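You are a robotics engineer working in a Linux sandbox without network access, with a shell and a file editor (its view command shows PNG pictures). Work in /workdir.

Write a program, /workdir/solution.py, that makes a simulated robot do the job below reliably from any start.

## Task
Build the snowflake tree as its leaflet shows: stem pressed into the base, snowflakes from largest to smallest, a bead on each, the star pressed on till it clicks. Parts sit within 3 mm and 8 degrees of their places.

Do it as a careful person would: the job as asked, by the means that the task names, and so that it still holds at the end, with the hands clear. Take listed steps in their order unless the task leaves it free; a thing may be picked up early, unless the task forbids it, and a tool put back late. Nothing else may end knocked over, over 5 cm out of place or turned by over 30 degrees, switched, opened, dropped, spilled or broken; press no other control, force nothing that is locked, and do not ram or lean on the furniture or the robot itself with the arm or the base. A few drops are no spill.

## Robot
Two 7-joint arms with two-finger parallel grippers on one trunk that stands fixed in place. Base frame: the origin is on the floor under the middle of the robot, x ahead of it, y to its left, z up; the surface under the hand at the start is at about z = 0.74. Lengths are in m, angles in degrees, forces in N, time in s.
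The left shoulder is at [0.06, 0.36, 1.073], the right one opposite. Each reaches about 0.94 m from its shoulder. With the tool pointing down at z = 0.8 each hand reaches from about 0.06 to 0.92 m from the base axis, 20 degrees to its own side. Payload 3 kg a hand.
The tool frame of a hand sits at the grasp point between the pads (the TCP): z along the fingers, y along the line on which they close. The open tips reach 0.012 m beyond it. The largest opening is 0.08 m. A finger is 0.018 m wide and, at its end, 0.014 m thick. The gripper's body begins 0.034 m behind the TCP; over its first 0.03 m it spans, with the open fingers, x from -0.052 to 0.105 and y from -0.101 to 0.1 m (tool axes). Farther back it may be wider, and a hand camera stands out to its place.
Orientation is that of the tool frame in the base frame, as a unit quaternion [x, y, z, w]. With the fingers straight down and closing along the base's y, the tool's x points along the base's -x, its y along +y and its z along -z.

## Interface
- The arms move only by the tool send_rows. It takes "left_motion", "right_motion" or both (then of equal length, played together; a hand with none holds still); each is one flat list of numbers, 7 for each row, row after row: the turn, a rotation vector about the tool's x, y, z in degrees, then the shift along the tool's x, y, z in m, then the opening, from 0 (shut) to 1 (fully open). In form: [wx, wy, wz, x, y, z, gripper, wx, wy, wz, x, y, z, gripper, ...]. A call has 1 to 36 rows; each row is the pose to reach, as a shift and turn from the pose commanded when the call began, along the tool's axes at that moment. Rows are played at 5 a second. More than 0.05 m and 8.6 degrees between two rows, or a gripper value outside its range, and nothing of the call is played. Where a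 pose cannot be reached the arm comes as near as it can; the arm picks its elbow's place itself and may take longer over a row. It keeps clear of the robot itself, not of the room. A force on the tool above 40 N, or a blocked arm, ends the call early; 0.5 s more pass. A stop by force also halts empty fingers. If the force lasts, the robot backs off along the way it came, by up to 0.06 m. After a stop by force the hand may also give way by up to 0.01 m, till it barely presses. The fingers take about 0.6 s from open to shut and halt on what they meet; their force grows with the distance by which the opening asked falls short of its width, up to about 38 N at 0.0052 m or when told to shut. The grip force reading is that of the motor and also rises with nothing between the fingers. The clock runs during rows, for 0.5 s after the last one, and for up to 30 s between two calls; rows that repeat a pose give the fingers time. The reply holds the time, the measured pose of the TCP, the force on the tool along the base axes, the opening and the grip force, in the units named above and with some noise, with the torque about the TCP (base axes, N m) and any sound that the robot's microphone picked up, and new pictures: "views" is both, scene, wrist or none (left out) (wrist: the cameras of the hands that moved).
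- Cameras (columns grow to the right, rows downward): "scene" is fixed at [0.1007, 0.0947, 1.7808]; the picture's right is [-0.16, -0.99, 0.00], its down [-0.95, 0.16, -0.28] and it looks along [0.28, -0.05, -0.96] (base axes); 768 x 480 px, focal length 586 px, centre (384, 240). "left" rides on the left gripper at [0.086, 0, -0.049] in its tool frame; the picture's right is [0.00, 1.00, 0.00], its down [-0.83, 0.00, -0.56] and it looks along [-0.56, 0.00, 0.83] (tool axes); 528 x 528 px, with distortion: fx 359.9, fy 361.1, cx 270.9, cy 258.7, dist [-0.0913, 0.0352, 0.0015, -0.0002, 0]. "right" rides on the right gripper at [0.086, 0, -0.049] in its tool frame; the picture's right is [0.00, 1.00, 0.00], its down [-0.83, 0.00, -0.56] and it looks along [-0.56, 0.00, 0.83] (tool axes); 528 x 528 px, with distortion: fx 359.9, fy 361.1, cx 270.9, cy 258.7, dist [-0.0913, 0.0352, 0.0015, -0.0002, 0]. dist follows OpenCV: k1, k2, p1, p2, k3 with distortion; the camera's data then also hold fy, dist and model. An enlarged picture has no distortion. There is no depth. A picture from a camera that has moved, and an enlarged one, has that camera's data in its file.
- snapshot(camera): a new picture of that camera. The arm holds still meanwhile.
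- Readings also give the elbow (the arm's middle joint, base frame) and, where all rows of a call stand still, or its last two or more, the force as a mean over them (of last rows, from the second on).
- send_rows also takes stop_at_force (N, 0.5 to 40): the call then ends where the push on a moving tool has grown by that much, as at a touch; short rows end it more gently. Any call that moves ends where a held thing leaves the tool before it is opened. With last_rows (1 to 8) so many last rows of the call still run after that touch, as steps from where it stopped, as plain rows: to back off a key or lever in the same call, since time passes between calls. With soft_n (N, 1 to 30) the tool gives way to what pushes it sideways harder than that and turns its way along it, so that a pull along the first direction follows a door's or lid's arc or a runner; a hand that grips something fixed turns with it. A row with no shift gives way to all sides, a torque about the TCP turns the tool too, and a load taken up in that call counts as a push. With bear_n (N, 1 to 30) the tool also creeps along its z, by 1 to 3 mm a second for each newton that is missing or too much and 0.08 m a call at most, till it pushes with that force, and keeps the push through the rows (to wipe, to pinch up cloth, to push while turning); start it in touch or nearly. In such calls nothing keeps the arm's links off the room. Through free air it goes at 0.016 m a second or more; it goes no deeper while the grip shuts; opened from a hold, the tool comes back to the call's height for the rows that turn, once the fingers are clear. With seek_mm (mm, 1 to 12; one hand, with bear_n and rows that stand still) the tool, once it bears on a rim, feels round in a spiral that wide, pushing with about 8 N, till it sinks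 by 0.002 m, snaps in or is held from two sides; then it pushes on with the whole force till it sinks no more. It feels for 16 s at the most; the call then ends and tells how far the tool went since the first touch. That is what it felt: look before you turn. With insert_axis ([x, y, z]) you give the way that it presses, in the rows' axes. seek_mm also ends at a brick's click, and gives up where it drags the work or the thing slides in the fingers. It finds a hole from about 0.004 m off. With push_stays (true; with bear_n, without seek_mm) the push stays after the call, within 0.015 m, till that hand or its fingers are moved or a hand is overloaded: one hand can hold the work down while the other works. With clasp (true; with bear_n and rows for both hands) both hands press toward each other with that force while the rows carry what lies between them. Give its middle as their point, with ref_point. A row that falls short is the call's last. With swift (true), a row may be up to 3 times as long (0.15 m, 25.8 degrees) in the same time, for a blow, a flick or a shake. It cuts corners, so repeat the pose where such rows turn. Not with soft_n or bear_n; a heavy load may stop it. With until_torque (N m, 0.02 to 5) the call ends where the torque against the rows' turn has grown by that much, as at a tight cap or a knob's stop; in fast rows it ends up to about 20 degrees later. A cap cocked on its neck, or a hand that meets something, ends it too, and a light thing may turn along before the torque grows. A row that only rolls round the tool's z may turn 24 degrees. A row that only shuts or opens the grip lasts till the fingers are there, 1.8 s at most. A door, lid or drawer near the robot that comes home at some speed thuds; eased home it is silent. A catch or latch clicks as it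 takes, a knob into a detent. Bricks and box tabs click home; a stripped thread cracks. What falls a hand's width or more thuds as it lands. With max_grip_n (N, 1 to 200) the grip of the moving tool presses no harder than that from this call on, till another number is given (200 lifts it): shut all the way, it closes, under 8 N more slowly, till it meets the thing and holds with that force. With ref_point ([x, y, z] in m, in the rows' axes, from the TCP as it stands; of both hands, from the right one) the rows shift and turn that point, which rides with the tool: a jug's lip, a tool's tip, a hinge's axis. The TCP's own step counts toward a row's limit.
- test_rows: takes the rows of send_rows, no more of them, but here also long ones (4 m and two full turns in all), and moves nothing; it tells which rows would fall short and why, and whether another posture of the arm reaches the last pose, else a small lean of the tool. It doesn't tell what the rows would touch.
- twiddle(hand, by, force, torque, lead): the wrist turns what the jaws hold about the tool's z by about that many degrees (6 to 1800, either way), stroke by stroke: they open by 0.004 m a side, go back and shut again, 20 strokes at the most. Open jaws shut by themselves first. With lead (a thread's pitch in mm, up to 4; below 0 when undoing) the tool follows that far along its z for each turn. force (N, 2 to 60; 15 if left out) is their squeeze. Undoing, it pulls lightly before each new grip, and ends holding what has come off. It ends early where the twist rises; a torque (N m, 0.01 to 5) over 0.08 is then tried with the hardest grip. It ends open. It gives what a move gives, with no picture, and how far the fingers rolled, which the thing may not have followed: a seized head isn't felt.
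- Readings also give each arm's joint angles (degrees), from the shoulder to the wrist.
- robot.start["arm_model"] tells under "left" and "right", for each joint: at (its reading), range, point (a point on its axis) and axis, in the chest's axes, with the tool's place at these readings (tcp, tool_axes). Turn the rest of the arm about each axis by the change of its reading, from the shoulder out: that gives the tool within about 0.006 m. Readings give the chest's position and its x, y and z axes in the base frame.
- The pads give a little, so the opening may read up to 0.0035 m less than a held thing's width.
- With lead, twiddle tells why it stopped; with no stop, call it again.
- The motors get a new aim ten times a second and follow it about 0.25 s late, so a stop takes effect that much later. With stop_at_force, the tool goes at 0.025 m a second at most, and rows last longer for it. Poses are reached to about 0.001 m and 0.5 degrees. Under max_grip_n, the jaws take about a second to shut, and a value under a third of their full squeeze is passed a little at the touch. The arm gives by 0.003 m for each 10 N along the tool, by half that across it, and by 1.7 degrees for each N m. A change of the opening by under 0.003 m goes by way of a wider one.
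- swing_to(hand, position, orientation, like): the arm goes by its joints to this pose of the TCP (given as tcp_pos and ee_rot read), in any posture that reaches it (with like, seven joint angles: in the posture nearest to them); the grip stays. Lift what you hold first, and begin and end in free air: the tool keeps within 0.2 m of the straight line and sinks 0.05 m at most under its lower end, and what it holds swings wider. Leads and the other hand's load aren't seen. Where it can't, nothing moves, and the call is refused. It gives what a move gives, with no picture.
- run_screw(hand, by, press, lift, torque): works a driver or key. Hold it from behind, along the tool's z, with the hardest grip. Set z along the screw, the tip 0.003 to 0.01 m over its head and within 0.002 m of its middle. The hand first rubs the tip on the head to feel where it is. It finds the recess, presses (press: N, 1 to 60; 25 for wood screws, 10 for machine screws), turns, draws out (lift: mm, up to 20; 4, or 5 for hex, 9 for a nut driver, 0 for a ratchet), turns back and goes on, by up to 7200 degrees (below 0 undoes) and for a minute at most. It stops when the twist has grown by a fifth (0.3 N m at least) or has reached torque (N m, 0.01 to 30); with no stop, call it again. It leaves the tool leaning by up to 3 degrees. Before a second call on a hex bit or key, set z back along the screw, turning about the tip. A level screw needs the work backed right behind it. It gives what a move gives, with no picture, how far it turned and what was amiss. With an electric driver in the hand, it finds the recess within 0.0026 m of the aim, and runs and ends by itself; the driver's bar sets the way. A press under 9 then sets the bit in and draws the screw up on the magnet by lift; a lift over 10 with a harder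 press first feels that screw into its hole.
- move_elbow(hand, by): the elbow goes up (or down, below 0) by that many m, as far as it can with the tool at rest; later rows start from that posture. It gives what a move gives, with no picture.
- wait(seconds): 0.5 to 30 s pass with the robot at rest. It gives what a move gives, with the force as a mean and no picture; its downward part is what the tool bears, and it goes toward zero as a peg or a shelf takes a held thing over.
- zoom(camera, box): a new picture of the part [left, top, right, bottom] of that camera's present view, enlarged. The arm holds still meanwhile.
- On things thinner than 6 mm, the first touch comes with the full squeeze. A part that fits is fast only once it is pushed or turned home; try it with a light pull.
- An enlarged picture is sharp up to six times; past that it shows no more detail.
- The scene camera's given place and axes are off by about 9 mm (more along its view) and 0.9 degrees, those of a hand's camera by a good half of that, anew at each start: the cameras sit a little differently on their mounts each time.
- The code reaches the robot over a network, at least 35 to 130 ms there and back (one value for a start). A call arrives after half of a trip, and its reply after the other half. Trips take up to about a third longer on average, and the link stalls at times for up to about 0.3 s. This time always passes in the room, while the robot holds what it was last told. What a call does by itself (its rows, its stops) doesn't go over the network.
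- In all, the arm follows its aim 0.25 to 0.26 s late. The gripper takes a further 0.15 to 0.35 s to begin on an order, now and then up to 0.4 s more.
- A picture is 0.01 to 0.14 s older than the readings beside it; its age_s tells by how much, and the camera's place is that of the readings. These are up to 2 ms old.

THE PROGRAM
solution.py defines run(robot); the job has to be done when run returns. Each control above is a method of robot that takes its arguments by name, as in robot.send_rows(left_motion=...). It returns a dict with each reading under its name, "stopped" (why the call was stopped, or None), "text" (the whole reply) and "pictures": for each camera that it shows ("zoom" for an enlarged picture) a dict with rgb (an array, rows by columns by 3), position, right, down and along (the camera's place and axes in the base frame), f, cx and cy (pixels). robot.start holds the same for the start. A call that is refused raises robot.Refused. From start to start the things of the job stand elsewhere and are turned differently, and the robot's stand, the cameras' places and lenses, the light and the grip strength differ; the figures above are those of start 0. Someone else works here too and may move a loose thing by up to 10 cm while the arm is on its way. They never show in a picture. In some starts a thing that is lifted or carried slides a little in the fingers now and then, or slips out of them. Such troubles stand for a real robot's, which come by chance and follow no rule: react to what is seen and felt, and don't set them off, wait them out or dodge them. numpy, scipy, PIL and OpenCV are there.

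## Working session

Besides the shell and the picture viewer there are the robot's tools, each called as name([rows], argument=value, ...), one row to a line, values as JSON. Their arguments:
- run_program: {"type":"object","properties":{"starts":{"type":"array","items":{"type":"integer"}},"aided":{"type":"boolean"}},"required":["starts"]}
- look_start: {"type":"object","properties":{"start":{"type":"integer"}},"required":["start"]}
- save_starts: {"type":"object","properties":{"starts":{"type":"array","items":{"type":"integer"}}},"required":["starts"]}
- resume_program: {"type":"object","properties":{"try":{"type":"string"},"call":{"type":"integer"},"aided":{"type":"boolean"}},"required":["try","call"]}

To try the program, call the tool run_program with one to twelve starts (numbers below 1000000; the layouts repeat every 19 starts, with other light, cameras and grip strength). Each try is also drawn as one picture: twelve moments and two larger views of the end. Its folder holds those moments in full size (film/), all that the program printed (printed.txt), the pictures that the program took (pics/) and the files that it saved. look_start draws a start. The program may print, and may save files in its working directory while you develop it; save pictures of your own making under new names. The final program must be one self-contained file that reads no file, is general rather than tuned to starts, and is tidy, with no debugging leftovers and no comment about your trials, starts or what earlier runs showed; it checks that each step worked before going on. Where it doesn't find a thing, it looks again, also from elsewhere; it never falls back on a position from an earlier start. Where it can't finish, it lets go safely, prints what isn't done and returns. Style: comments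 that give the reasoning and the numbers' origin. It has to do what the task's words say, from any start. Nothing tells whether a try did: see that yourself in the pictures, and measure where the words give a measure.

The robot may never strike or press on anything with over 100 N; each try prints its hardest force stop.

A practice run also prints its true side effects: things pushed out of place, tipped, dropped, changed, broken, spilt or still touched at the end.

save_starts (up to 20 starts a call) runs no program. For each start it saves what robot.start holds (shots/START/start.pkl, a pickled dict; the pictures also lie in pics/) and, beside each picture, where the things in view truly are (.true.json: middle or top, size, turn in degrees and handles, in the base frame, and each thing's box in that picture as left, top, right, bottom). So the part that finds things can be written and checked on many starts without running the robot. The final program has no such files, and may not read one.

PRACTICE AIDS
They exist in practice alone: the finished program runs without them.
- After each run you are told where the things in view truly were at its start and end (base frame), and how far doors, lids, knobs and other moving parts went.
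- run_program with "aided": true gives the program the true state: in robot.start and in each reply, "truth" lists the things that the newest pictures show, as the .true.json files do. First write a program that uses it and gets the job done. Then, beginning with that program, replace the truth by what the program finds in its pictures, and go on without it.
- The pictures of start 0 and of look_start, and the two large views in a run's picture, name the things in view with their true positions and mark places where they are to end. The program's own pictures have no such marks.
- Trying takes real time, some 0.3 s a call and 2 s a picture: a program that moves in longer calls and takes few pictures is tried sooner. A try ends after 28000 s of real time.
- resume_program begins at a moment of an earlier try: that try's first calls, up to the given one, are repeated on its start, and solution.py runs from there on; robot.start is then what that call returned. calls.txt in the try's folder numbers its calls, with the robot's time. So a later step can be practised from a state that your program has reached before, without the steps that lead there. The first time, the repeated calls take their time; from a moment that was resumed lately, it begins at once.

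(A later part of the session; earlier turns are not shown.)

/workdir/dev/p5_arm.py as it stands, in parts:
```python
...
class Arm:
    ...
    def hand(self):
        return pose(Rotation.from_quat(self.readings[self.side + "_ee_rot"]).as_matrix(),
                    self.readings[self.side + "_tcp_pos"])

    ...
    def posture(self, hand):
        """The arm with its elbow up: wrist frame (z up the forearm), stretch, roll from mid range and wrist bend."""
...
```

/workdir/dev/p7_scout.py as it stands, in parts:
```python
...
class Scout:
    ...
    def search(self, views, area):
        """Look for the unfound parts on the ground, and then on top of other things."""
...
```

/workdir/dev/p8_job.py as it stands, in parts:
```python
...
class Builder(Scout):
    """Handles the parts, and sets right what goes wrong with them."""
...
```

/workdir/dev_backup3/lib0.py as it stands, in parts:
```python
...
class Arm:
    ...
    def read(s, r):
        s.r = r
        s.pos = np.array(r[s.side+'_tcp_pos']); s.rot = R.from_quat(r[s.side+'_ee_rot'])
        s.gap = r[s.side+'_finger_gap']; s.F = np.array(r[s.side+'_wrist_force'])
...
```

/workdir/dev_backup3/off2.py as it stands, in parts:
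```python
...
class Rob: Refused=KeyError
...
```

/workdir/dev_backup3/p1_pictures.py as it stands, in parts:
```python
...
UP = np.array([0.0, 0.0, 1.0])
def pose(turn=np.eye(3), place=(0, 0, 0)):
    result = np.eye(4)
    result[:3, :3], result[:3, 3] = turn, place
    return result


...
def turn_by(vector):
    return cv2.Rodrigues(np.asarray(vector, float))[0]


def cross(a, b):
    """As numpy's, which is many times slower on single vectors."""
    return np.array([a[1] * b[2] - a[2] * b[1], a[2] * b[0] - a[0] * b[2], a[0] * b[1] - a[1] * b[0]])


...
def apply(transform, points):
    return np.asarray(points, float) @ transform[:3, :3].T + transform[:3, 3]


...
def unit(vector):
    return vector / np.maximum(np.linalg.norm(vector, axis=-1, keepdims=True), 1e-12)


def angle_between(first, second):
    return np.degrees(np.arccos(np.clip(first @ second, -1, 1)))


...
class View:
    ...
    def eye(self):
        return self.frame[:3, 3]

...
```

```bash
cd /workdir; cat dev/p4_world.py; cat dev/debug.py dev/exp.py dev/t26.py
```

```text
# ------------------------------------------------------------------ the table and what is on it
# Maps have one cell for each 2 mm square of the table in reach; rows run along x and columns along y.

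CELL = 0.002
MAP_CORNER = np.array([0.0, -0.8])
MAP_SHAPE = (650, 800)
CELL_PLACES = np.stack(np.indices(MAP_SHAPE), axis=-1) * CELL + MAP_CORNER


def cell_of(points):
    cells = np.round((np.asarray(points)[..., :2] - MAP_CORNER) / CELL).astype(int)
    return tuple(np.moveaxis(np.clip(cells, 0, np.array(MAP_SHAPE) - 1), -1, 0))


def within(point, radius):
    return np.linalg.norm(CELL_PLACES - point[:2], axis=-1) < radius


def widened(heights, by):
    return cv2.dilate(heights, disc(round(by / CELL)))


def in_sight(points, eye, heights):
    """Which of these points are not hidden from the eye by what the map has within 15 cm of them."""
    rays = points[:, None] + unit(eye - points)[:, None] * np.geomspace(0.003, 0.15, 30)[:, None]
    return np.all(heights[cell_of(rays)] < rays[..., 2] + 0.001, axis=1)


def stamp(heights, shape, place, corner=MAP_CORNER):
    """Raise the map to the top of each of the shape's pieces."""
    for piece in shape.pieces:
        points = apply(place, piece)
        cells = (points[:, :2] - corner) / CELL
        first = np.maximum(cells.min(axis=0).astype(int), 0)
        window = heights[tuple(map(slice, first, np.maximum(cells.max(axis=0).astype(int) + 2, first)))]
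        if window.size:
            hull = cv2.convexHull(np.round((cells - first)[:, ::-1] * 16).astype(np.int32))
            mask = cv2.fillConvexPoly(np.zeros(window.shape, np.uint8), hull, 1, shift=4)
            np.maximum(window, mask * points[:, 2].max(), out=window)


WHOLE_MAP = np.s_[0:MAP_SHAPE[0], 0:MAP_SHAPE[1]]


def window_round(area, margin):
    """The part of the map that holds this area and so many cells around it."""
    return tuple(slice(max(cells.min() - margin, 0), cells.max() + margin) for cells in np.nonzero(area))


def from_above(view, colour, height, window=WHOLE_MAP):
    """The view's score for that colour on the level plane at that height, and where it shows that plane."""
    places, frame = CELL_PLACES[window], view.frame
    camera = np.array([[view.focal[0], 0, view.centre[0]], [0, view.focal[1], view.centre[1]], [0, 0, 1]])
    plane = np.column_stack([[0, CELL, 0], [CELL, 0, 0], np.append(places[0, 0], height) - frame[:3, 3]])
    shown = (view.hidden == 0).astype(np.float32)
    layers = cv2.warpPerspective(cv2.merge([view.score(colour) * shown, shown]), camera @ frame[:3, :3].T @ plane,
                                 places.shape[1::-1], flags=cv2.INTER_LINEAR | cv2.WARP_INVERSE_MAP)
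    return np.moveaxis(layers, -1, 0)


def agreement(views, colour, height, window=WHOLE_MAP):
    """Mean score over the views that show a cell: high only where the colour really lies at that height."""
    score, shown = sum(from_above(view, colour, height, window) for view in views)
    return score / np.maximum(shown, 1)


def find_mat(views, height):
    """The mat's middle and turn as a pose, or None if the views do not show all of it."""
    mask = cv2.morphologyEx((agreement(views, "mat", height) > 0.5).astype(np.uint8), cv2.MORPH_OPEN, disc(3))
    points = CELL_PLACES[largest_patch(mask > 0)]
    if len(points) * CELL ** 2 < 0.5 * MAT_SIZE.prod():
        return None
    middle, sides, turn = cv2.minAreaRect(points.astype(np.float32))
    turn = wrapped(turn + (90 if sides[0] > sides[1] else 0), 180)
    return pose(turn_about("z", turn), [*middle, height]) if abs(np.sort(sides) - MAT_SIZE).max() < 0.06 else None


def find_leaflet(taken, area):
    """The middle of the leaflet's foot as a pose, x to the rear: the best straight edge of its width. Or None."""
    half = round(LEAFLET_WIDTH / 2 / CELL) + 12
    window = window_round(area, half)
    offsets = (np.stack(np.indices((2 * half + 1,) * 2), axis=-1) - half) * CELL
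    best, foot = 0.5, None  # a clean edge gives 1
    for turn in np.arange(-35, 35, 0.5):
        behind, along = np.moveaxis(offsets @ turn_about("z", turn)[:2, :2], -1, 0)
        inside = (abs(behind - 0.01) < 0.01) & (abs(along) < LEAFLET_WIDTH / 2)
        around = (abs(behind) < 0.02) & (abs(along) < LEAFLET_WIDTH / 2 + 0.02) & ~inside
        match = cv2.filter2D(taken[window], cv2.CV_32F, inside / inside.sum() - around / around.sum()) * area[window]
        if match.max() > best:
            spot = CELL_PLACES[window].reshape(-1, 2)[np.argmax(match)]
            best, foot = match.max(), pose(turn_about("z", turn), [*spot, 0])
    return foot


def map_ground(views, mat):
    """Heights of the table, the mat and what stands beside it."""
    table = mat[2, 3] - MAT_THICKNESS
    ahead, aside = np.moveaxis((CELL_PLACES - mat[:2, 3]) @ mat[:2, :2], -1, 0)
    off_mat = np.maximum(abs(ahead) - MAT_SIZE[0] / 2, abs(aside) - MAT_SIZE[1] / 2)
    # A cell that any view shows as bare table has nothing on it. Of the others, the leaflets and the printer
    # are grey or white. Before the mat there is only the table's edge.
    bare = functools.reduce(np.maximum, (from_above(view, "table", table)[0] for view in views)) > 0.5
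    taken = ~bare & (agreement(views, "white", table) > 0.3) & (off_mat > 0.003) & (ahead > -MAT_SIZE[0] / 2)
    taken = cv2.morphologyEx(taken.astype(np.uint8), cv2.MORPH_OPEN, disc(2))
    taken = cv2.morphologyEx(taken, cv2.MORPH_CLOSE, disc(4))
    foot = find_leaflet(taken, (ahead > 0) & (off_mat < 0.2) & (abs(aside) < MAT_SIZE[1] / 2))
    # The printer stands beside the mat; what is behind it may be as tall as a leaflet.
    tall = (ahead > MAT_SIZE[0] / 2 + 0.1) | (abs(aside) < MAT_SIZE[1] / 2)
    rise = cv2.morphologyEx(taken, cv2.MORPH_OPEN, disc(7)) * np.where(tall, LEAFLET_HEIGHT, CLUTTER_HEIGHT)
    if foot is not None:  # it is some 6 mm thick, and hides the table behind it and a wedge at each side
        behind, along = np.moveaxis((CELL_PLACES - foot[:2, 3]) @ foot[:2, :2], -1, 0)
        beside = abs(along) - LEAFLET_WIDTH / 2
        rise[(behind > -0.02) & (beside < 0.02 + 2 * behind) & (beside < 0.1)] = 0
        sheet = (behind > -0.001) & (beside < 0.003)
        rise[sheet] = np.minimum(0.006 + behind[sheet] * np.tan(np.radians(60)), LEAFLET_HEIGHT)
    # The mat is mapped 1 mm small: beads lean on its edge, and a finger may graze that.
    return (table + np.maximum(rise, (off_mat < -0.001) * MAT_THICKNESS)).astype(np.float32)


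def rests(shape):
    """The ways a part can lie: its turn, its origin's height over the ground, and heights at which it shows.

    The kit holds flakes on 12 mm posts and the stem in a 16 mm block. A lying stem rests on collar and tip.
    """
    level = np.eye(3)
    return {
        "flake": [(level, 0.014, [0.016], range(0, 60, 10)), (level, 0.002, [0.004], range(0, 60, 10))],
        "bead": [(level, 0.0075, [0.004], [0])],
        "base": [(level, 0.022, [0.022], [0])],
        "stem": [(level, 0.016, [0.06, 0.09, 0.12, 0.15], [0]),
                 (turn_about("y", 93.5), 0.012, [0.007], range(0, 360, 6))],
        "star": [(level, 0.036, [0.03, 0.045], range(0, 180, 15)),
                 (turn_about("x", 90), 0.006, [0.008], range(0, 360, 15))],
    }[shape.kind]


def sightings(shape, views, world, area, count, support=0.0):
    """The `count` likeliest placings of a shape in an area of the map, from matching its plan to the colours.

    support: the height over the mat of what it lies on.
    """
    half = round(np.linalg.norm(shape.corners, axis=1).max() / CELL) + 6
    window = window_round(area, half)
    found = []
    for turn, lift, levels, yaws in rests(shape):
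        evidence = np.mean([agreement(views, shape.colour, world.mat[2, 3] + support + level, window)
                            for level in levels], axis=0)
        if shape is BEAD:  # the round corners of the other job's red card would pass for beads
            card = cv2.morphologyEx((evidence > 0.5).astype(np.uint8), cv2.MORPH_OPEN, disc(10))
            evidence *= cv2.dilate(card, disc(15)) == 0
        matches = []
        for yaw in yaws:
            plan = np.zeros((2 * half + 1,) * 2, np.float32)
            stamp(plan, shape, pose(turn_about("z", yaw) @ turn, UP * lift), np.full(2, -half * CELL))
            inside = plan > max(min(levels) - 0.005, 0)
            around = (cv2.dilate(inside.astype(np.uint8), disc(4)) > 0) & ~inside
            matches.append(cv2.filter2D(evidence, -1, inside / inside.sum() - around / around.sum()))
        best = np.max(matches, axis=0) * area[window]
        for row, column in np.argwhere((best > 0.15) & (best == cv2.dilate(best, disc(6)))):
            spot = CELL_PLACES[window][row, column]
            yaw = yaws[np.argmax([match[row, column] for match in matches])]
            found.append((best[row, column],
                          pose(turn_about("z", yaw) @ turn, [*spot, world.level_at(spot) + support + lift])))
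    return [place for _, place in sorted(found, key=lambda entry: -entry[0])[:count]]


def find_all(shape, views, world, area, wanted, support=0.0):
    """Up to `wanted` separate placings of the shape that fit the views well, best first."""
    # A bead's plan says nothing about its axis; other parts may be propped up on something.
    turns = tilts(45, 90) if shape is BEAD else tilts(15) if support else ()
    fits, heights = [], world.blinds()
    for seed in sightings(shape, views, world, area, wanted + 3, support):
        showing = [view for view in views if view.shows(view.project(seed[:3, 3]))]
        fits.append(fit(alone(shape), seed, showing, [20, 20, 20, 5, 5, 6], turns, heights=heights))
        if wanted == 1 and fits[-1][1] > PLAIN_FIT:
            break
    places = []
    for place, quality in sorted(fits, key=lambda entry: -entry[1]):
        if (quality > GOOD_FIT and area[cell_of(place[:3, 3])]
                and all(difference(place, other)[0] > 0.015 for other in places)):
            places.append(world.rested(shape, shape.upright(place)))
    return places[:wanted]


class Part:
    """A loose part and where it was last seen."""

    def __init__(self, name, shape, place):
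        self.name, self.shape, self.place = name, shape, place


class World:
    """What is known of the table: the ground, the loose parts and the tree so far."""

    def __init__(self):
        self.mat = None
        self.ground = np.full(MAP_SHAPE, TABLE_GUESS + LEAFLET_HEIGHT, np.float32)  # till it is mapped
        self.fixtures = np.zeros(MAP_SHAPE, np.float32)  # the posts and blocks that hold the parts
        self.loose = []
        self.tree = None  # the top of the base's hole, turned as the mat is
        self.sway = np.zeros(3)  # how far the stem's tip is off the upright: it has a degree of play in the base
        self.built = []  # shapes on the tree, each with its seat in the tree's frame

    @property
    def swayed_tree(self):
        return pose(turn_between(UP, unit(UP * STEM.top + self.sway)) @ self.tree[:3, :3], self.tree[:3, 3])

    def on_mat(self, points, margin=0.0):
        local = (np.asarray(points)[..., :2] - self.mat[:2, 3]) @ self.mat[:2, :2]
        return np.all(abs(local) < MAT_SIZE / 2 + margin, axis=-1)

    def level_at(self, point):
        return self.mat[2, 3] - (0.0 if self.on_mat(point) else MAT_THICKNESS)

    def room_on_mat(self, heights):
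        """For each cell, how far the bare mat extends round it on that map."""
        return ndimage.distance_transform_edt(abs(heights - self.mat[2, 3]) < 0.001) * CELL

    def forget(self, part):
        self.loose = [other for other in self.loose if other is not part]

    def rested(self, shape, place):
        """The placing made exact where it is within the fit's error of lying flat on its support."""
        for turn, lift, _, _ in rests(shape):
            up = place[:3, :3] @ turn.T @ UP
            height = self.level_at(place[:3, 3]) + lift
            if angle_between(up, UP) < (11 if shape is BEAD else 4) and abs(place[2, 3] - height) < 0.003:
                return pose(turn_between(up, UP) @ place[:3, :3], [*place[:2, 3], height])
        return place

    def grounded(self, shape, place, eye):
        """One view tells distance poorly. Move the part along the line of sight onto the ground, if that is near."""
        lowest = min(apply(place, shape.corners), key=lambda corner: corner[2])
        rise, sight = self.level_at(lowest) - lowest[2], place[:3, 3] - eye
        return shifted(place, sight * rise / sight[2]) if abs(rise) < 0.005 else place

    def note_fixture(self, part):
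        """A part that stands clear of the ground stands on something that will stay there."""
        sizes = {"flake": (0.011, 0.020), "stem": (0.026, 0.016), "star": (0.004, 0.014)}  # radius and height
        if part.shape.kind in sizes and part.place[2, 3] > self.mat[2, 3] + 0.012:
            radius, top = sizes[part.shape.kind]
            self.fixtures[within(part.place[:3, 3], radius)] = self.mat[2, 3] + top

    def heights(self, without=None, built=None):
        """The height map, less one loose part, with the tree as built so far or as given."""
        heights = np.maximum(self.ground, self.fixtures)
        for part in self.loose:
            if part is not without:
                stamp(heights, part.shape, part.place)
        for shape, seat in self.built if built is None else built:
            stamp(heights, shape, self.swayed_tree @ seat)
        return heights

    def blinds(self, part=None):
        """What may hide that part from a camera: the height map without it, widened by the map's error."""
        return widened(self.heights(part), CELL)




# ======================= DEBUG HARNESS (not in the final file)
import time as _time, traceback as _tb, pickle as _pk
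np.set_printoptions(precision=4, suppress=True, linewidth=170)
_log = open('log.txt', 'w'); _S = {'n': 0, 'calls': 0, 'truth': [], 't': 0, 'pics': 0, 'quiet': False}
def _say(*a): print('[%d %.0fs]' % (_S['calls'], _S['t']), *a, file=_log, flush=True)
_vinit = View.__init__
def _keep(self, picture, lens):
    _vinit(self, picture, lens); rgb = np.ascontiguousarray(picture['rgb'])
    if 'dist' in picture: rgb = cv2.undistort(rgb, np.array([[self.focal[0],0,self.centre[0]],[0,self.focal[1],self.centre[1]],[0,0,1]]), np.asarray(picture['dist'],float))
    self.rgb = rgb; self.call = _S['calls']
View.__init__ = _keep
def _draw(view, items, text):
    im = view.rgb[..., ::-1].copy(); im[view.hidden > 0] = im[view.hidden > 0]*.7+np.array([70,0,0])
    for shape, place in items:
        for P, _, _ in contours(shape, place, view):
            for p in view.project(apply(place, P)) if len(P) else []:
                if abs(p).max() < 3000: cv2.circle(im, (int(p[0]*16), int(p[1]*16)), 14, (255,255,0), -1, cv2.LINE_AA, 4)
    cv2.putText(im, text, (3, 520), 0, .6, (0,255,255), 2); return im
def _truth(shape, place):
    c = place[:3,3] + place[:3,2]*{'stem': .0775, 'star': -.005}.get(shape.kind, 0)
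    T = [t for t in _S['truth'] if shape.kind in t['name'] and (shape.kind != 'flake' or abs(max(t['size'])-2*shape.radius) < .004)]
    if not T: return ''
    t = min(T, key=lambda t: np.linalg.norm(t['centre']-c))
    return 'ERR %s yaw %.1f truetilt %s' % (((c-t['centre'])*1e3).round(1), wrapped(bearing(place[:3,0])-t['yaw'], shape.step or 1e-9), t['tilt'])
_fit = fit
def fit(group, guess, views, doubt, turns=(), pivot=None, reach=0.005, heights=None):
    place, q = _fit(group, guess, views, doubt, turns, pivot, reach, heights)
    if not _S['quiet']:
        import sys; f = sys._getframe(1); who = f.f_code.co_name
        _S['n'] += 1
        _say('  fit%03d' % _S['n'], who, group[0][0].kind, 'q %.2f' % q, 'd', ((place[:3,3]-guess[:3,3])*1e3).round(1), '%.1f deg' % difference(place, guess)[1], 'tilt %.1f' % angle_between(place[:3,2], UP), _truth(group[0][0], place))
        if views and (_S['truth'] or q < .6):
            _pk.dump(dict(who=who, kind=group[0][0].kind, radius=group[0][0].radius, guess=guess, place=place, doubt=doubt, pivot=pivot, reach=reach, truth=_S['truth'],
                views=[dict(jpg=cv2.imencode('.png', v.rgb)[1], frame=v.frame, focal=v.focal, centre=v.centre, cast=v.lens.cast, hidden=np.packbits(v.hidden)) for v in views]), open('d%03d.pkl' % _S['n'], 'wb'))
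        for i, v in enumerate(views[:2]):
            cv2.imwrite('f%03d%s.jpg' % (_S['n'], 'b'*i), _draw(v, [(s, place@seat) for s, seat in group], '%s c%d q%.2f' % (who, v.call, q)), [1, 85])
    return place, q
_find_all = find_all
def find_all(shape, views, world, area, wanted, support=0.0):
    _S['quiet'] = True; r = _find_all(shape, views, world, area, wanted, support); _S['quiet'] = False
    for p in r: _say('  found', shape.kind, p[:3,3], 'tilt %.0f' % angle_between(p[:3,2], UP), _truth(shape, p))
    if len(r) < wanted: _say('  MISSING', shape.kind, wanted-len(r), support)
    return r
_calibrate = calibrate
def calibrate(views, lens):
    r = _calibrate(views, lens); _say('calib', len(views), np.array(r), views[0].lens.seat[:3,3]*1e3, views[0].lens.cast); return r
def _wrap(name, show=lambda a, r: ''):
    f = getattr(Builder, name)
    def g(self, *a, **k):
        if name not in ('choose', 'bring', 'check_seat'): _say(name, [n for n,_,_ in self.steps_left[:1]])
        t = _time.process_time()
        try: r = f(self, *a, **k)
        except Mishap as e: _say('MISHAP in', name, e); raise
        s = show(a, r)
        if s: _say(' ', name, s, 'cpu %.1f' % (_time.process_time()-t))
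        return r
    setattr(Builder, name, g)
def _hs(h): return '%s head %.0f tilt %.0f' % (h[:3,3].round(3), heading_of(h), angle_between(h[:3,2], -UP))
_wrap('choose', lambda a, r: 'NONE' if r is None else '%s %s %s cost %.1f fall %.3f' % (r.part.name, r.arm.side, _hs(r.hand), r.cost, r.fall))
_wrap('bring', lambda a, r: '%s fall %.3f' % (_hs(r[0]), r[1]))
for _n in ('pick', 'thread', 'press_home', 'set_aside', 'look_round', 'put_down', 'straighten', 'find_tree_again', 'move_tree', 'sweep'): _wrap(_n)
_wrap('check_seat', lambda a, r: str(r))
_it = Builder.inspect_tree
def _itree(self, views):
    r = _it(self, views); _say('  tree', r, self.world.tree[:2,3], 'sway', (self.world.sway[:2]*1e3).round(1)); return r
Builder.inspect_tree = _itree
_travel = Arm.travel
def _tr(self, end, heights):
    try: _travel(self, end, heights)
    finally: _say('  travel', self.side, _hs(end), 'J', np.round(self.readings[self.side+'_joint angles']).astype(int), 'model roll %.0f bend %.0f' % self.posture(self.hand)[2:])
Arm.travel = _tr
_survey = Builder.survey
def _sv(self):
    _survey(self); H = self.world.heights()
    cv2.imwrite('heights.png', cv2.applyColorMap((np.sqrt(np.clip((H-.735)/.3,0,1))*255).astype(np.uint8), cv2.COLORMAP_TURBO)[::-1,::-1][:550])
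Builder.survey = _sv
class _Spy:
    def __init__(s, robot): s.robot, s.start, s.Refused = robot, robot.start, robot.Refused; _S['truth'] = robot.start.get('truth', [])
    def __getattr__(s, name):
        def call(**k):
            r = getattr(s.robot, name)(**k); _S['calls'] += 1; _S['t'] = r.get('time', _S['t'])
            if r.get('pictures') and 'truth' in r: _S['truth'] = r['truth'] + [t for t in _S['truth'] if 'bead' in t['name'] and all(apart(t['centre'], u['centre']) > .002 for u in r['truth']) or t['name'] not in [u['name'] for u in r['truth']]]
            extra = [l for l in r['text'].split('\n') if l.strip() and not l.startswith(('left_', 'right_', 'chest', 'time', 'truth', 'every row', 'left joints allow', 'right joints allow'))]
            if name in ('move_elbow', 'swing_to'): _say('   ', name)
            if name == 'send_rows' and (r['stopped'] or extra) or name == 'test_rows' and extra:
                side = 'left' if 'left_motion' in k else 'right'
                _say('   ', name, side, {a: b for a, b in k.items() if 'motion' not in a}, r.get(side+'_tcp_pos'), r.get(side+'_wrist_force'), r.get(side+'_finger_gap'), r['stopped'], ' | '.join(extra)[:170])
            return r
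        return call
_run = run
def run(robot):
    try: _run(_Spy(robot))
    except Exception: _say(_tb.format_exc()); print(_tb.format_exc()[-400:])
    _say('end cpu %.0f' % _time.process_time())

# ======================= FAULT EXPERIMENTS (not in the final file)
CHANCE = {'stem': .4, 'star': .5, 'flake': .25, 'bead': .2}
_F = {'rng': None, 'cut': None, 'open_from': None, 'done': set()}
_rows = Arm.rows
def _r(self, poses):
    r = _rows(self, poses)
    if _F['open_from'] is not None:
        m = r[self.side + '_motion']
        for i in range(_F['open_from'], len(poses)): m[7*i+6] = min((self.gap + .014)/.08, 1)
    return r
Arm.rows = _r
_send = Arm.send
def _s(self, poses, **k):
    if _F['cut'] is None or not self.load: return _send(self, poses, **k)
    n = int(_F['cut']*len(poses)); _F['cut'] = None
    poses = (poses + [poses[-1]]*5)[:n+4]; head, tail = poses[:-8], poses[-8:]
    if head: _send(self, head)
    load, self.load = self.load, None
    _F['open_from'] = max(len(tail)-5, 0); _send(self, tail); _F['open_from'] = None
    _say('FAULT drop at', self.hand[:3,3])
    self.opening = self.gap; _send(self, [self.hand]*3); self.opening = 0; self.load = load
    return _send(self, [self.hand]*8)
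Arm.send = _s
_bring = Builder.bring
def _br(self, arm, target_of, entry, at_tree=True):
    if _F['rng'] is None: _F['rng'] = np.random.default_rng(int(arm.robot.start['pictures']['left']['rgb'].sum()))
    name = self.steps_left[0][0]
    if at_tree and name not in _F['done']:
        _F['done'].add(name)
        if _F['rng'].random() < CHANCE[arm.load.shape.kind]: _F['cut'] = _F['rng'].random()
    return _bring(self, arm, target_of, entry, at_tree)
Builder.bring = _br
exec(open('/workdir/dev/off2.py').read())
rob=Rob(); rob.start=pickle.load(open('shots/17/start.pkl','rb')); B=Builder(rob); arm=B.arms[1]
M=rob.start['arm_model']['right']; chest=pose(np.array(rob.start['chest axes']).T,rob.start['chest position'])
def fk(J):
    T=np.eye(4); out=[]
    for i in range(7):
        p,a=np.array(M['point'][i]),np.array(M['axis'][i]); out.append((apply(chest@T,p),(chest@T)[:3,:3]@a))
        R=turn_by(a*np.radians(J[i]-M['at'][i])); T=T@pose(R,p-R@p)
    return out, chest@T@pose(np.array(M['tool_axes']).T,M['tcp'])
out,hand=fk([32,53,4,82,-70,23,-89])
for i,(p,a) in enumerate(out): print(i+1,p,a)
print(hand, hs(hand))
fr=arm.posture(hand); print(fr)
tip=np.array([.591,.021,.944])
for nm,P in (('body',apply(hand,arm.body)),('fore',apply(fr[0],arm.forearm))):
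    d=np.linalg.norm(P[:,:2]-tip[:2],axis=1); print(nm,[(r,(P[d<r,2].min()-tip[2]).round(3) if (d<r).any() else None) for r in (.006,.015,.03)])
print('tip in wrist frame',apply(np.linalg.inv(fr[0]),tip),'in hand',apply(np.linalg.inv(hand),tip))
```

```bash
cd /workdir; cat dev/off2.py | head -40; cat > dev/t27.py <<'EOF'
exec(open('/workdir/dev/off2.py').read())
import glob
rob=Rob(); rob.start=pickle.load(open('shots/17/start.pkl','rb')); B=Builder(rob)
chest=pose(np.array(rob.start['chest axes']).T,rob.start['chest position'])
def fk(side,J):
    M=rob.start['arm_model'][side]
    T=np.eye(4); out=[]
    for i in range(7):
        p,a=np.array(M['point'][i]),np.array(M['axis'][i]); out.append((apply(chest@T,p),(chest@T)[:3,:3]@a))
        R=turn_by(a*np.radians(J[i]-M['at'][i])); T=T@pose(R,p-R@p)
    return out, chest@T@pose(np.array(M['tool_axes']).T,M['tcp'])
if __name__=='__main__':
    print(rob.start['arm_model']['right'])
    rows=[]
    for f in sorted(glob.glob('runs/0[12]*/log.txt')):
        for l in open(f):
            m=re.search(r'travel (\w+) \[(.*?)\] head (\S+) tilt (\S+) J \[(.*?)\]',l)
            if not m: continue
            side=m[1]; J=np.array(m[5].split(),float); p=np.array(m[2].split(),float)
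            if p[2]>.87: continue
            arm=B.arms[side=='right']; out,hand=fk(side,J)
            fr,stretch,roll,bend=arm.posture(hand)
            w,h=out[5]
            if h@fr[:3,1]<0: h=-h; sg=-1
            else: sg=1
            rows.append((f[5:17],side,J,np.linalg.norm(w-fr[:3,3]),np.linalg.norm(w+.11*h-fr[:3,3]-.11*fr[:3,1]),angle_between(out[4][1]*np.sign(out[4][1]@fr[:3,2]),fr[:3,2]),sg,bend,angle_between(hand[:3,2],-UP),np.linalg.norm(hand[:3,3]-p)))
    A=np.array([r[3:] for r in rows]); print(len(A)); print(np.percentile(A,[5,50,75,90,95,99,100],axis=0))
    for r in sorted(rows,key=lambda r:-r[4])[:25]: print(r[0],r[1],r[2].astype(int),np.round(r[3:],3))
EOF
python dev/t27.py
```

```text
# replay a run's survey offline
exec(open('/workdir/dev/off.py').read())
for f in ('p5_arm','p6_plan','p7_scout','p8_job'): exec(open(f'/workdir/dev/{f}.py').read())
import pickle, re as _re
class Rob: Refused=KeyError
def hs(h): return '%s h%.0f t%.0f' % (h[:3,3].round(3), heading_of(h), angle_between(h[:3,2], -UP))
def hmap(H): return cv2.applyColorMap((np.sqrt(np.clip((H-.735)/.3,0,1))*255).astype(np.uint8),cv2.COLORMAP_TURBO)[::-1,::-1][:550]
def replay(run, n=14):
    s=int(run.split('start')[1]); rob=Rob(); rob.start=pickle.load(open(f'shots/{s%19}/start.pkl','rb')); B=Builder(rob)
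    fs=[f for f in sorted(glob.glob(f'runs/{run}/pics/*.png')) if not _re.search('/000_|scene|zoom',f)][:n]
    views=[]; own={'left':[],'right':[]}
    for f in fs:
        side='left' if 'left' in f else 'right'; arm=B.arms[side=='right']; v=View(pic(f),arm.lens)
        hand=v.given@np.linalg.inv(arm.mount); arm.readings[side+'_tcp_pos']=hand[:3,3]; arm.readings[side+'_ee_rot']=Rotation.from_matrix(hand[:3,:3]).as_quat()
        arm.hide_in(v)
        if not own[side]: v.learn_cast()
        own[side].append(v); views.append(v)
    res=[calibrate(own[a.side][1:],a.lens) for a in B.arms]
    for a in B.arms: a.lens.doubt=.0008
    h,t,_=np.mean(res,axis=0); m=find_mat(views,h)
    m=pose(turn_about('z',wrapped(t,90)),[*(m[:2,3]+[.012,-.012]),h])
    for reach in (.02,.005): m,q=fit(alone(MAT),m,views,[0.01,0.01,0.1,20,20,0.01],reach=reach)
    B.world.mat=m; print('mat',m[:3,3],'%.2f q %.2f'%(bearing(m[:3,0]),q),end=' ')
    return B,views,truth(s)
{'at': [7.29, 1.37, 4.72, 117.31, -0.13, 61.33, 12.05], 'range': [[-164.0, 164.0], [-99.0, 99.0], [-164.0, 164.0], [6.0, 174.0], [-164.0, 164.0], [-33.0, 179.0], [-209.0, 119.0]], 'point': [[0.06, -0.36, 0.0], [0.06, -0.36, 0.0], [0.0675, -0.359, 0.3159], [0.1481, -0.3419, 0.3139], [0.5164, -0.2633, 0.2021], [0.5164, -0.2633, 0.2021], [0.6024, -0.2448, 0.0951]], 'axis': [[0.0, 0.0, 1.0], [-0.127, 0.9919, 0.0], [0.0237, 0.003, 0.9997], [-0.2082, 0.9781, 0.002], [0.858, 0.1836, -0.4797], [-0.2093, 0.9779, -0.0001], [0.0, -0.0001, -1.0]], 'slides': [False, False, False, False, False, False, False], 'tcp': [0.6024, -0.2449, -0.0049], 'tool_axes': [[-1.0, -0.0005, 0.0], [-0.0005, 1.0, -0.0001], [0.0, -0.0001, -1.0]]}
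498
[[ 0.0013  0.0032  0.4536  1.     11.8958  0.0752  0.002 ]
 [ 0.011   0.0176  3.8253  1.     27.5617  0.5771  0.0056]
 [ 0.0202  0.0315  6.6436  1.     40.3208  1.1177  0.0078]
 [ 0.0313  0.05   10.593   1.     47.7866 23.4493  0.0099]
 [ 0.0406  0.0651 14.7715  1.     55.0253 39.4217  0.0108]
 [ 0.0557  0.0893 22.9481  1.     71.3991 40.2401  0.0126]
 [ 0.0842  0.135  50.4974  1.     76.7507 40.6588  0.0182]]
021_start34/ right [ -48  -38   99  170   86   37 -121] [ 0.084  0.135 35.476  1.     3.425  0.555  0.006]
014_start0/l left [107  59 -78 153  85  57 -55] [ 0.08   0.128 50.497  1.    12.281  0.347  0.003]
014_start0/l left [ 113   27  -62  152   61   27 -184] [ 0.065  0.104 19.706  1.    12.494  0.669  0.008]
021_start36/ right [-78 -26 129 150  58  24  -2] [ 0.061  0.098 16.81   1.    11.773  0.407  0.004]
016_start0/l right [-67 -34 126 138  56  33  13] [ 0.058  0.094 21.362  1.    19.035  0.377  0.004]
017_start18/ left [-95 -25 125 148  50  26 -56] [ 0.056  0.089 16.158  1.    16.399  0.725  0.007]
021_start34/ left [-62 -40 127 128  55  39  10] [ 0.055  0.088 23.57   1.    24.283  0.294  0.006]
017_start18/ left [-140  -19  136  155   50   17 -141] [ 0.055  0.088 10.857  1.     9.68   0.132  0.003]
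019_start31/ left [-89 -19 136 154  49  17   0] [ 0.054  0.087 10.673  1.     9.943  0.802  0.01 ]
017_start5/l left [-39  47  64 149  30  -4  73] [ 0.041  0.083 37.114  1.    33.882 39.989  0.007]
016_start8/l right [-118  -12  127  164   46   13   25] [0.051 0.082 7.852 1.    7.947 0.463 0.007]
017_start18/ left [-113  -37  130  128   50   38   12] [ 0.05   0.08  20.735  1.    25.955  0.821  0.005]
017_start18/ left [ -54   -6   98  174   46    8 -107] [0.049 0.079 4.967 1.    4.503 0.451 0.003]
016_start8/l right [-98 -22 135 148  45  22  26] [ 0.049  0.078 12.168  1.    14.967  0.111  0.005]
018_start0/l left [ -18   18   48  154  -45   19 -108] [ 0.049  0.078 10.598  1.    12.664  0.061  0.004]
016_start1/l right [-38  26  45 142 -45  26  91] [ 0.049  0.078 14.116  1.    18.134  0.045  0.001]
014_start0/l right [ 90  17 -44 155  42  17  -8] [ 0.048  0.076  9.318  1.    11.853  0.477  0.008]
014_start0/l right [ 76  16 -50 155  41  18 -22] [ 0.046  0.074  9.459  1.    12.93   0.908  0.005]
018_start14/ right [ -4  23  30 141 -49  16  54] [0.046 0.073 8.687 1.    9.147 8.038 0.004]
016_start0/l left [ 17  31  41 132 -42  30 -88] [ 0.045  0.072 14.842  1.    22.556  0.424  0.007]
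017_start7/l left [-112  -41  139  118   44   38   44] [ 0.044  0.071 18.277  1.    28.872  0.567  0.012]
019_start26/ right [-24  22  36 146 -40  20  48] [ 0.044  0.07   9.944  1.    14.71   0.321  0.003]
018_start0/l right [-13  16  42 155 -39  17  50] [ 0.043  0.069  8.383  1.    12.548  0.38   0.006]
017_start13/ right [-36  15  43 156 -38  16  88] [ 0.043  0.069  7.924  1.    11.938  0.434  0.001]
016_start8/l right [-26  24  38 142 -38  24  59] [ 0.042  0.067 11.182  1.    18.652  0.637  0.011]
```

```bash
cd /workdir; cat > dev/t28.py <<'EOF'
__name__='x'; exec(open('/workdir/dev/t27.py').read())
rows=[]
for f in sorted(glob.glob('runs/0[12]*/log.txt')):
    for l in open(f):
        m=re.search(r'travel (\w+) \[(.*?)\] head (\S+) tilt (\S+) J \[(.*?)\]',l)
        if not m: continue
        side=m[1]; J=np.array(m[5].split(),float); p=np.array(m[2].split(),float)
        if p[2]>.87: continue
        arm=B.arms[side=='right']; out,hand=fk(side,J)
        fr,stretch,roll,bend=arm.posture(hand)
        w,h=out[5]
        sideways=unit(cross(UP,w-arm.shoulder))@(out[3][0]-arm.shoulder)
        rows.append((abs(sideways),np.linalg.norm(w-fr[:3,3]),np.linalg.norm(w+.11*h-fr[:3,3]-.11*fr[:3,1]),bend))
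A=np.array(rows)
for lo,hi in ((0,.01),(.01,.02),(.02,.04),(.04,.06),(.06,.1),(.1,1)):
    S=A[(A[:,0]>=lo)&(A[:,0]<hi)]; print(lo,hi,len(S),np.percentile(S[:,2],[50,90,100]).round(3))
EOF
python dev/t28.py; grep -h -A3 move_elbow runs/021_start3[06]/calls.txt | head -20; ls runs | tail -12; ls; grep -c move_elbow runs/019*/log.txt
```

```text
0 0.01 110 [0.005 0.011 0.028]
0.01 0.02 109 [0.011 0.016 0.033]
0.02 0.04 149 [0.022 0.035 0.079]
0.04 0.06 64 [0.035 0.06  0.082]
0.06 0.1 50 [0.051 0.076 0.088]
0.1 1 16 [0.081 0.116 0.135]
9 16.9 s move_elbow
10 21.7 s send_rows
11 23.1 s send_rows
12 23.1 s snapshot
--
17 27.9 s move_elbow
18 31.7 s send_rows
19 31.7 s snapshot
20 31.8 s test_rows
--
35 56.8 s move_elbow
36 61.6 s send_rows
37 63.8 s send_rows
38 63.8 s snapshot
--
40 65.1 s move_elbow
41 68.9 s send_rows
42 68.9 s snapshot
43 69.1 s test_rows
--
019_start21
019_start25
019_start26
019_start28
019_start31
020_start9
021_start23
021_start30
021_start34
021_start36
021_start37
021_start47
dev
dev_backup1
dev_backup2
dev_backup3
pics
runs
shots
solution.py
start0
worlds
worlds_old
runs/019_start20/log.txt:11
runs/019_start21/log.txt:16
runs/019_start25/log.txt:12
runs/019_start26/log.txt:17
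runs/019_start28/log.txt:5
runs/019_start31/log.txt:19
```

```bash
cd /workdir; grep -h "leant" runs/*/log.txt | cut -c1-300 | head -12; grep -h "leant" runs/*/calls.txt | head -3; sed -n 1,40p dev/t19.py; cat dev/t11.py; cat dev/build.sh; cat dev/ed.py
```

```text
[467 788s]     send_rows right {'stop_at_force': 3} [0.6453, -0.203, 0.7736] [0.4, -0.3, 0.2] 0.0444 None the right forearm leant on something, up to 14 N
[468 789s]     send_rows right {} [0.6429, -0.2035, 0.7699] [-0.5, -1.0, -0.1] 0.0444 None the right forearm leant on something, up to 12 N
[469 790s]     send_rows right {} [0.6437, -0.2034, 0.7716] [0.3, 0.1, 0.0] 0.0444 None the right forearm leant on something, up to 5 N
[65 136s]     send_rows right {'stop_at_force': 3} [0.5865, -0.2235, 0.7667] [0.8, -0.5, -0.3] 0.0311 None the right wrist leant on something, up to 11 N
[66 137s]     send_rows right {} [0.586, -0.2231, 0.7664] [0.2, -0.1, 0.2] 0.0311 None the right wrist leant on something, up to 12 N
[68 139s]     send_rows right {'max_grip_n': 15} [0.5858, -0.2226, 0.7661] [-0.7, 0.4, 0.9] 0.0194 None the right wrist leant on something, up to 14 N
[69 141s]     send_rows right {'stop_at_force': 12} [0.5841, -0.2238, 0.7892] [0.4, -0.3, -0.2] 0.0194 None the right wrist leant on something, up to 12 N
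[325 600s]     send_rows right {'stop_at_force': 3} [0.7456, -0.0999, 0.7872] [-0.2, 0.6, 0.7] 0.031 None the right forearm leant on something, up to 16 N
[326 604s]     send_rows right {'stop_at_force': 3} [0.7419, -0.1033, 0.7655] [-0.4, -0.6, 1.0] 0.031 stopped in row 18 (right hand): the force on the tool changed by as much as was asked; the commanded pose now lies on the row's line, as far along as the tool got the right forearm leant on somethin
[186 342s]     send_rows right {} [0.7035, 0.0997, 0.8286] [1.1, 0.7, 0.5] 0.0101 stopped in row 18 (right hand): the arm was blocked (hand on something outside); the commanded pose is now the measured one the right wrist leant on something, up to 19 N | stops so far: 1 | stopped in row 18 (right ha
[187 344s]     send_rows right {} [0.7039, 0.1, 0.8287] [0.5, 0.2, -0.9] 0.0198 None the right wrist leant on something, up to 7 N | stops so far: 1
[188 345s]     send_rows right {} [0.7042, 0.0991, 0.8765] [-0.3, -0.4, -0.8] 0.0198 None the right wrist leant on something, up to 7 N | stops so far: 1
exec(open('/workdir/dev/off2.py').read())
def world_of(s):
    rob=Rob(); rob.start=pickle.load(open(f'shots/{s}/start.pkl','rb')); B=Builder(rob); W=B.world
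    d=pickle.load(open(f'/workdir/worlds/w_{s}.pkl','rb')); W.mat,W.ground,W.fixtures,W.tree=d['mat'],d['ground'],d['fixtures'],d['tree']; W.built=alone(BASE)
    sh={'stem':STEM,'star':STAR,'bead':BEAD,**{f'flake {i+1}':f for i,f in enumerate(FLAKES)}}
    W.loose=[Part(n,sh[n],p) for n,p in d['loose']]
    return B,W
if 't19' in sys.argv[0]:
  for s in map(int,sys.argv[1:]):
    B,W=world_of(s); tg=B.tree_target(BEAD,6)
    for p in W.loose:
        if p.shape is BEAD:
            r=plans(B.arms,p,W.heights(p,FINISHED_TREE),tg)
            loc=apply(np.linalg.inv(W.mat),p.place[:3,3]); tilt=angle_between(p.place[:3,2],UP)
            if not r or r[0].cost>12 or tilt>20:
                r2=plans(B.arms,p,W.heights(p),Target(B.free_seat(BEAD,p.place[:3,3]),W.heights(),.008,(0,20,35,90)))
                f=lambda r:'%s %s c%.1f rise %.1f'%(r[0].arm.side[0],hs(r[0].hand),r[0].cost,(apply(r[0].hand,UP*.003)[2]-p.place[2,3])*1e3) if r else 'NONE'
                print(s,'loc',(loc*1e3).round(),'tilt %.0f/%.0f'%(tilt,bearing(p.place[:3,2])),f(r),'| aside',f(r2),flush=True)
# planner on all layouts, from the true places
exec(open('/workdir/dev/off.py').read())
for f in ('p5_arm','p6_plan','p7_scout','p8_job'): exec(open(f'/workdir/dev/{f}.py').read())
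import pickle
class Rob: Refused=KeyError
def hs(h): return '%s h%.0f t%.0f' % (h[:3,3].round(3), heading_of(h), angle_between(h[:3,2], -UP))
def make(s):
    rob=Rob(); rob.start=pickle.load(open(f'shots/{s}/start.pkl','rb')); B=Builder(rob); W=B.world; T=truth(s)
    nom={'huge green':(.535,.3,-90),'large white':(.54,-.255,-67),'large green':(.39,.29,-44),'medium white':(.4,-.25,-21),'medium green':(.55,.165,2),'small white':(.555,-.125,25),'small green':(.44,.17,48)}
    t=[t for t in T if t['name'][:-10] in nom][0]; o=np.array([*(np.array(t['centre'][:2])-nom[t['name'][:-10]][:2]),0])
    W.mat=pose(place=o+[.45,.02,.752]); W.ground=np.where(W.on_mat(CELL_PLACES),.752,.74).astype(np.float32)
    b=CELL_PLACES[...,0]-o[0]-.665; m=(b>0)&(abs(CELL_PLACES[...,1]-o[1]+.03)<.23); W.ground[m]=(.746+np.minimum(b*1.73,.265))[m]
    W.tree=pose(place=o+[.49,.02,.774]); W.built=alone(BASE)
    W.loose=[Part(f'flake {i+1}',FLAKES[i],pose(turn_about('z',v[2]),o+[v[0],v[1],.766])) for i,v in enumerate(nom.values())]
    W.loose+=[Part('stem',STEM,pose(place=o+[.45,-.13,.768])),Part('star',STAR,pose(turn_about('z',90),o+[.335,-.175,.788]))]
    for p in W.loose: W.note_fixture(p)
    return B,W,T,o
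if __name__=='__main__' and 't11' in sys.argv[0]:
  for s in map(int,sys.argv[1:]):
    B,W,T,o=make(s); out=[]
    for name,shape,level in STEPS:
        if shape is not BEAD:
            p=[p for p in W.loose if p.shape is shape][0]; r=plans(B.arms,p,W.heights(p),B.tree_target(shape,level)); W.loose.remove(p)
            out.append('%s%.0f/%.0f'%(r[0].arm.side[0],r[0].cost,r[0].fall*1e3) if r else 'NONE')
        W.built.append((shape,seat_of(shape,level)))
    print(s,o[:2].round(2),*out)
#!/bin/bash
cd /workdir
cat dev/head.py dev/p[1-9]_*.py > solution.py
[ "$1" = final ] || cat dev/debug.py >> solution.py
[ "$1" = exp ] && cat dev/exp.py >> solution.py
python -c "import ast;ast.parse(open('/workdir/solution.py').read())" && wc -l solution.py
def edit(p, *pairs):
    p='/workdir/dev/'+p; s=open(p).read()
    for a,b in pairs:
        assert s.count(a)==1,(p,a,s.count(a))
        s=s.replace(a,b)
    open(p,'w').write(s)
def between(p, a, b, new):
    p='/workdir/dev/'+p; s=open(p).read(); i=s.index(a); j=s.index(b,i+1) if b else len(s)
    open(p,'w').write(s[:i]+new+s[j:])
```

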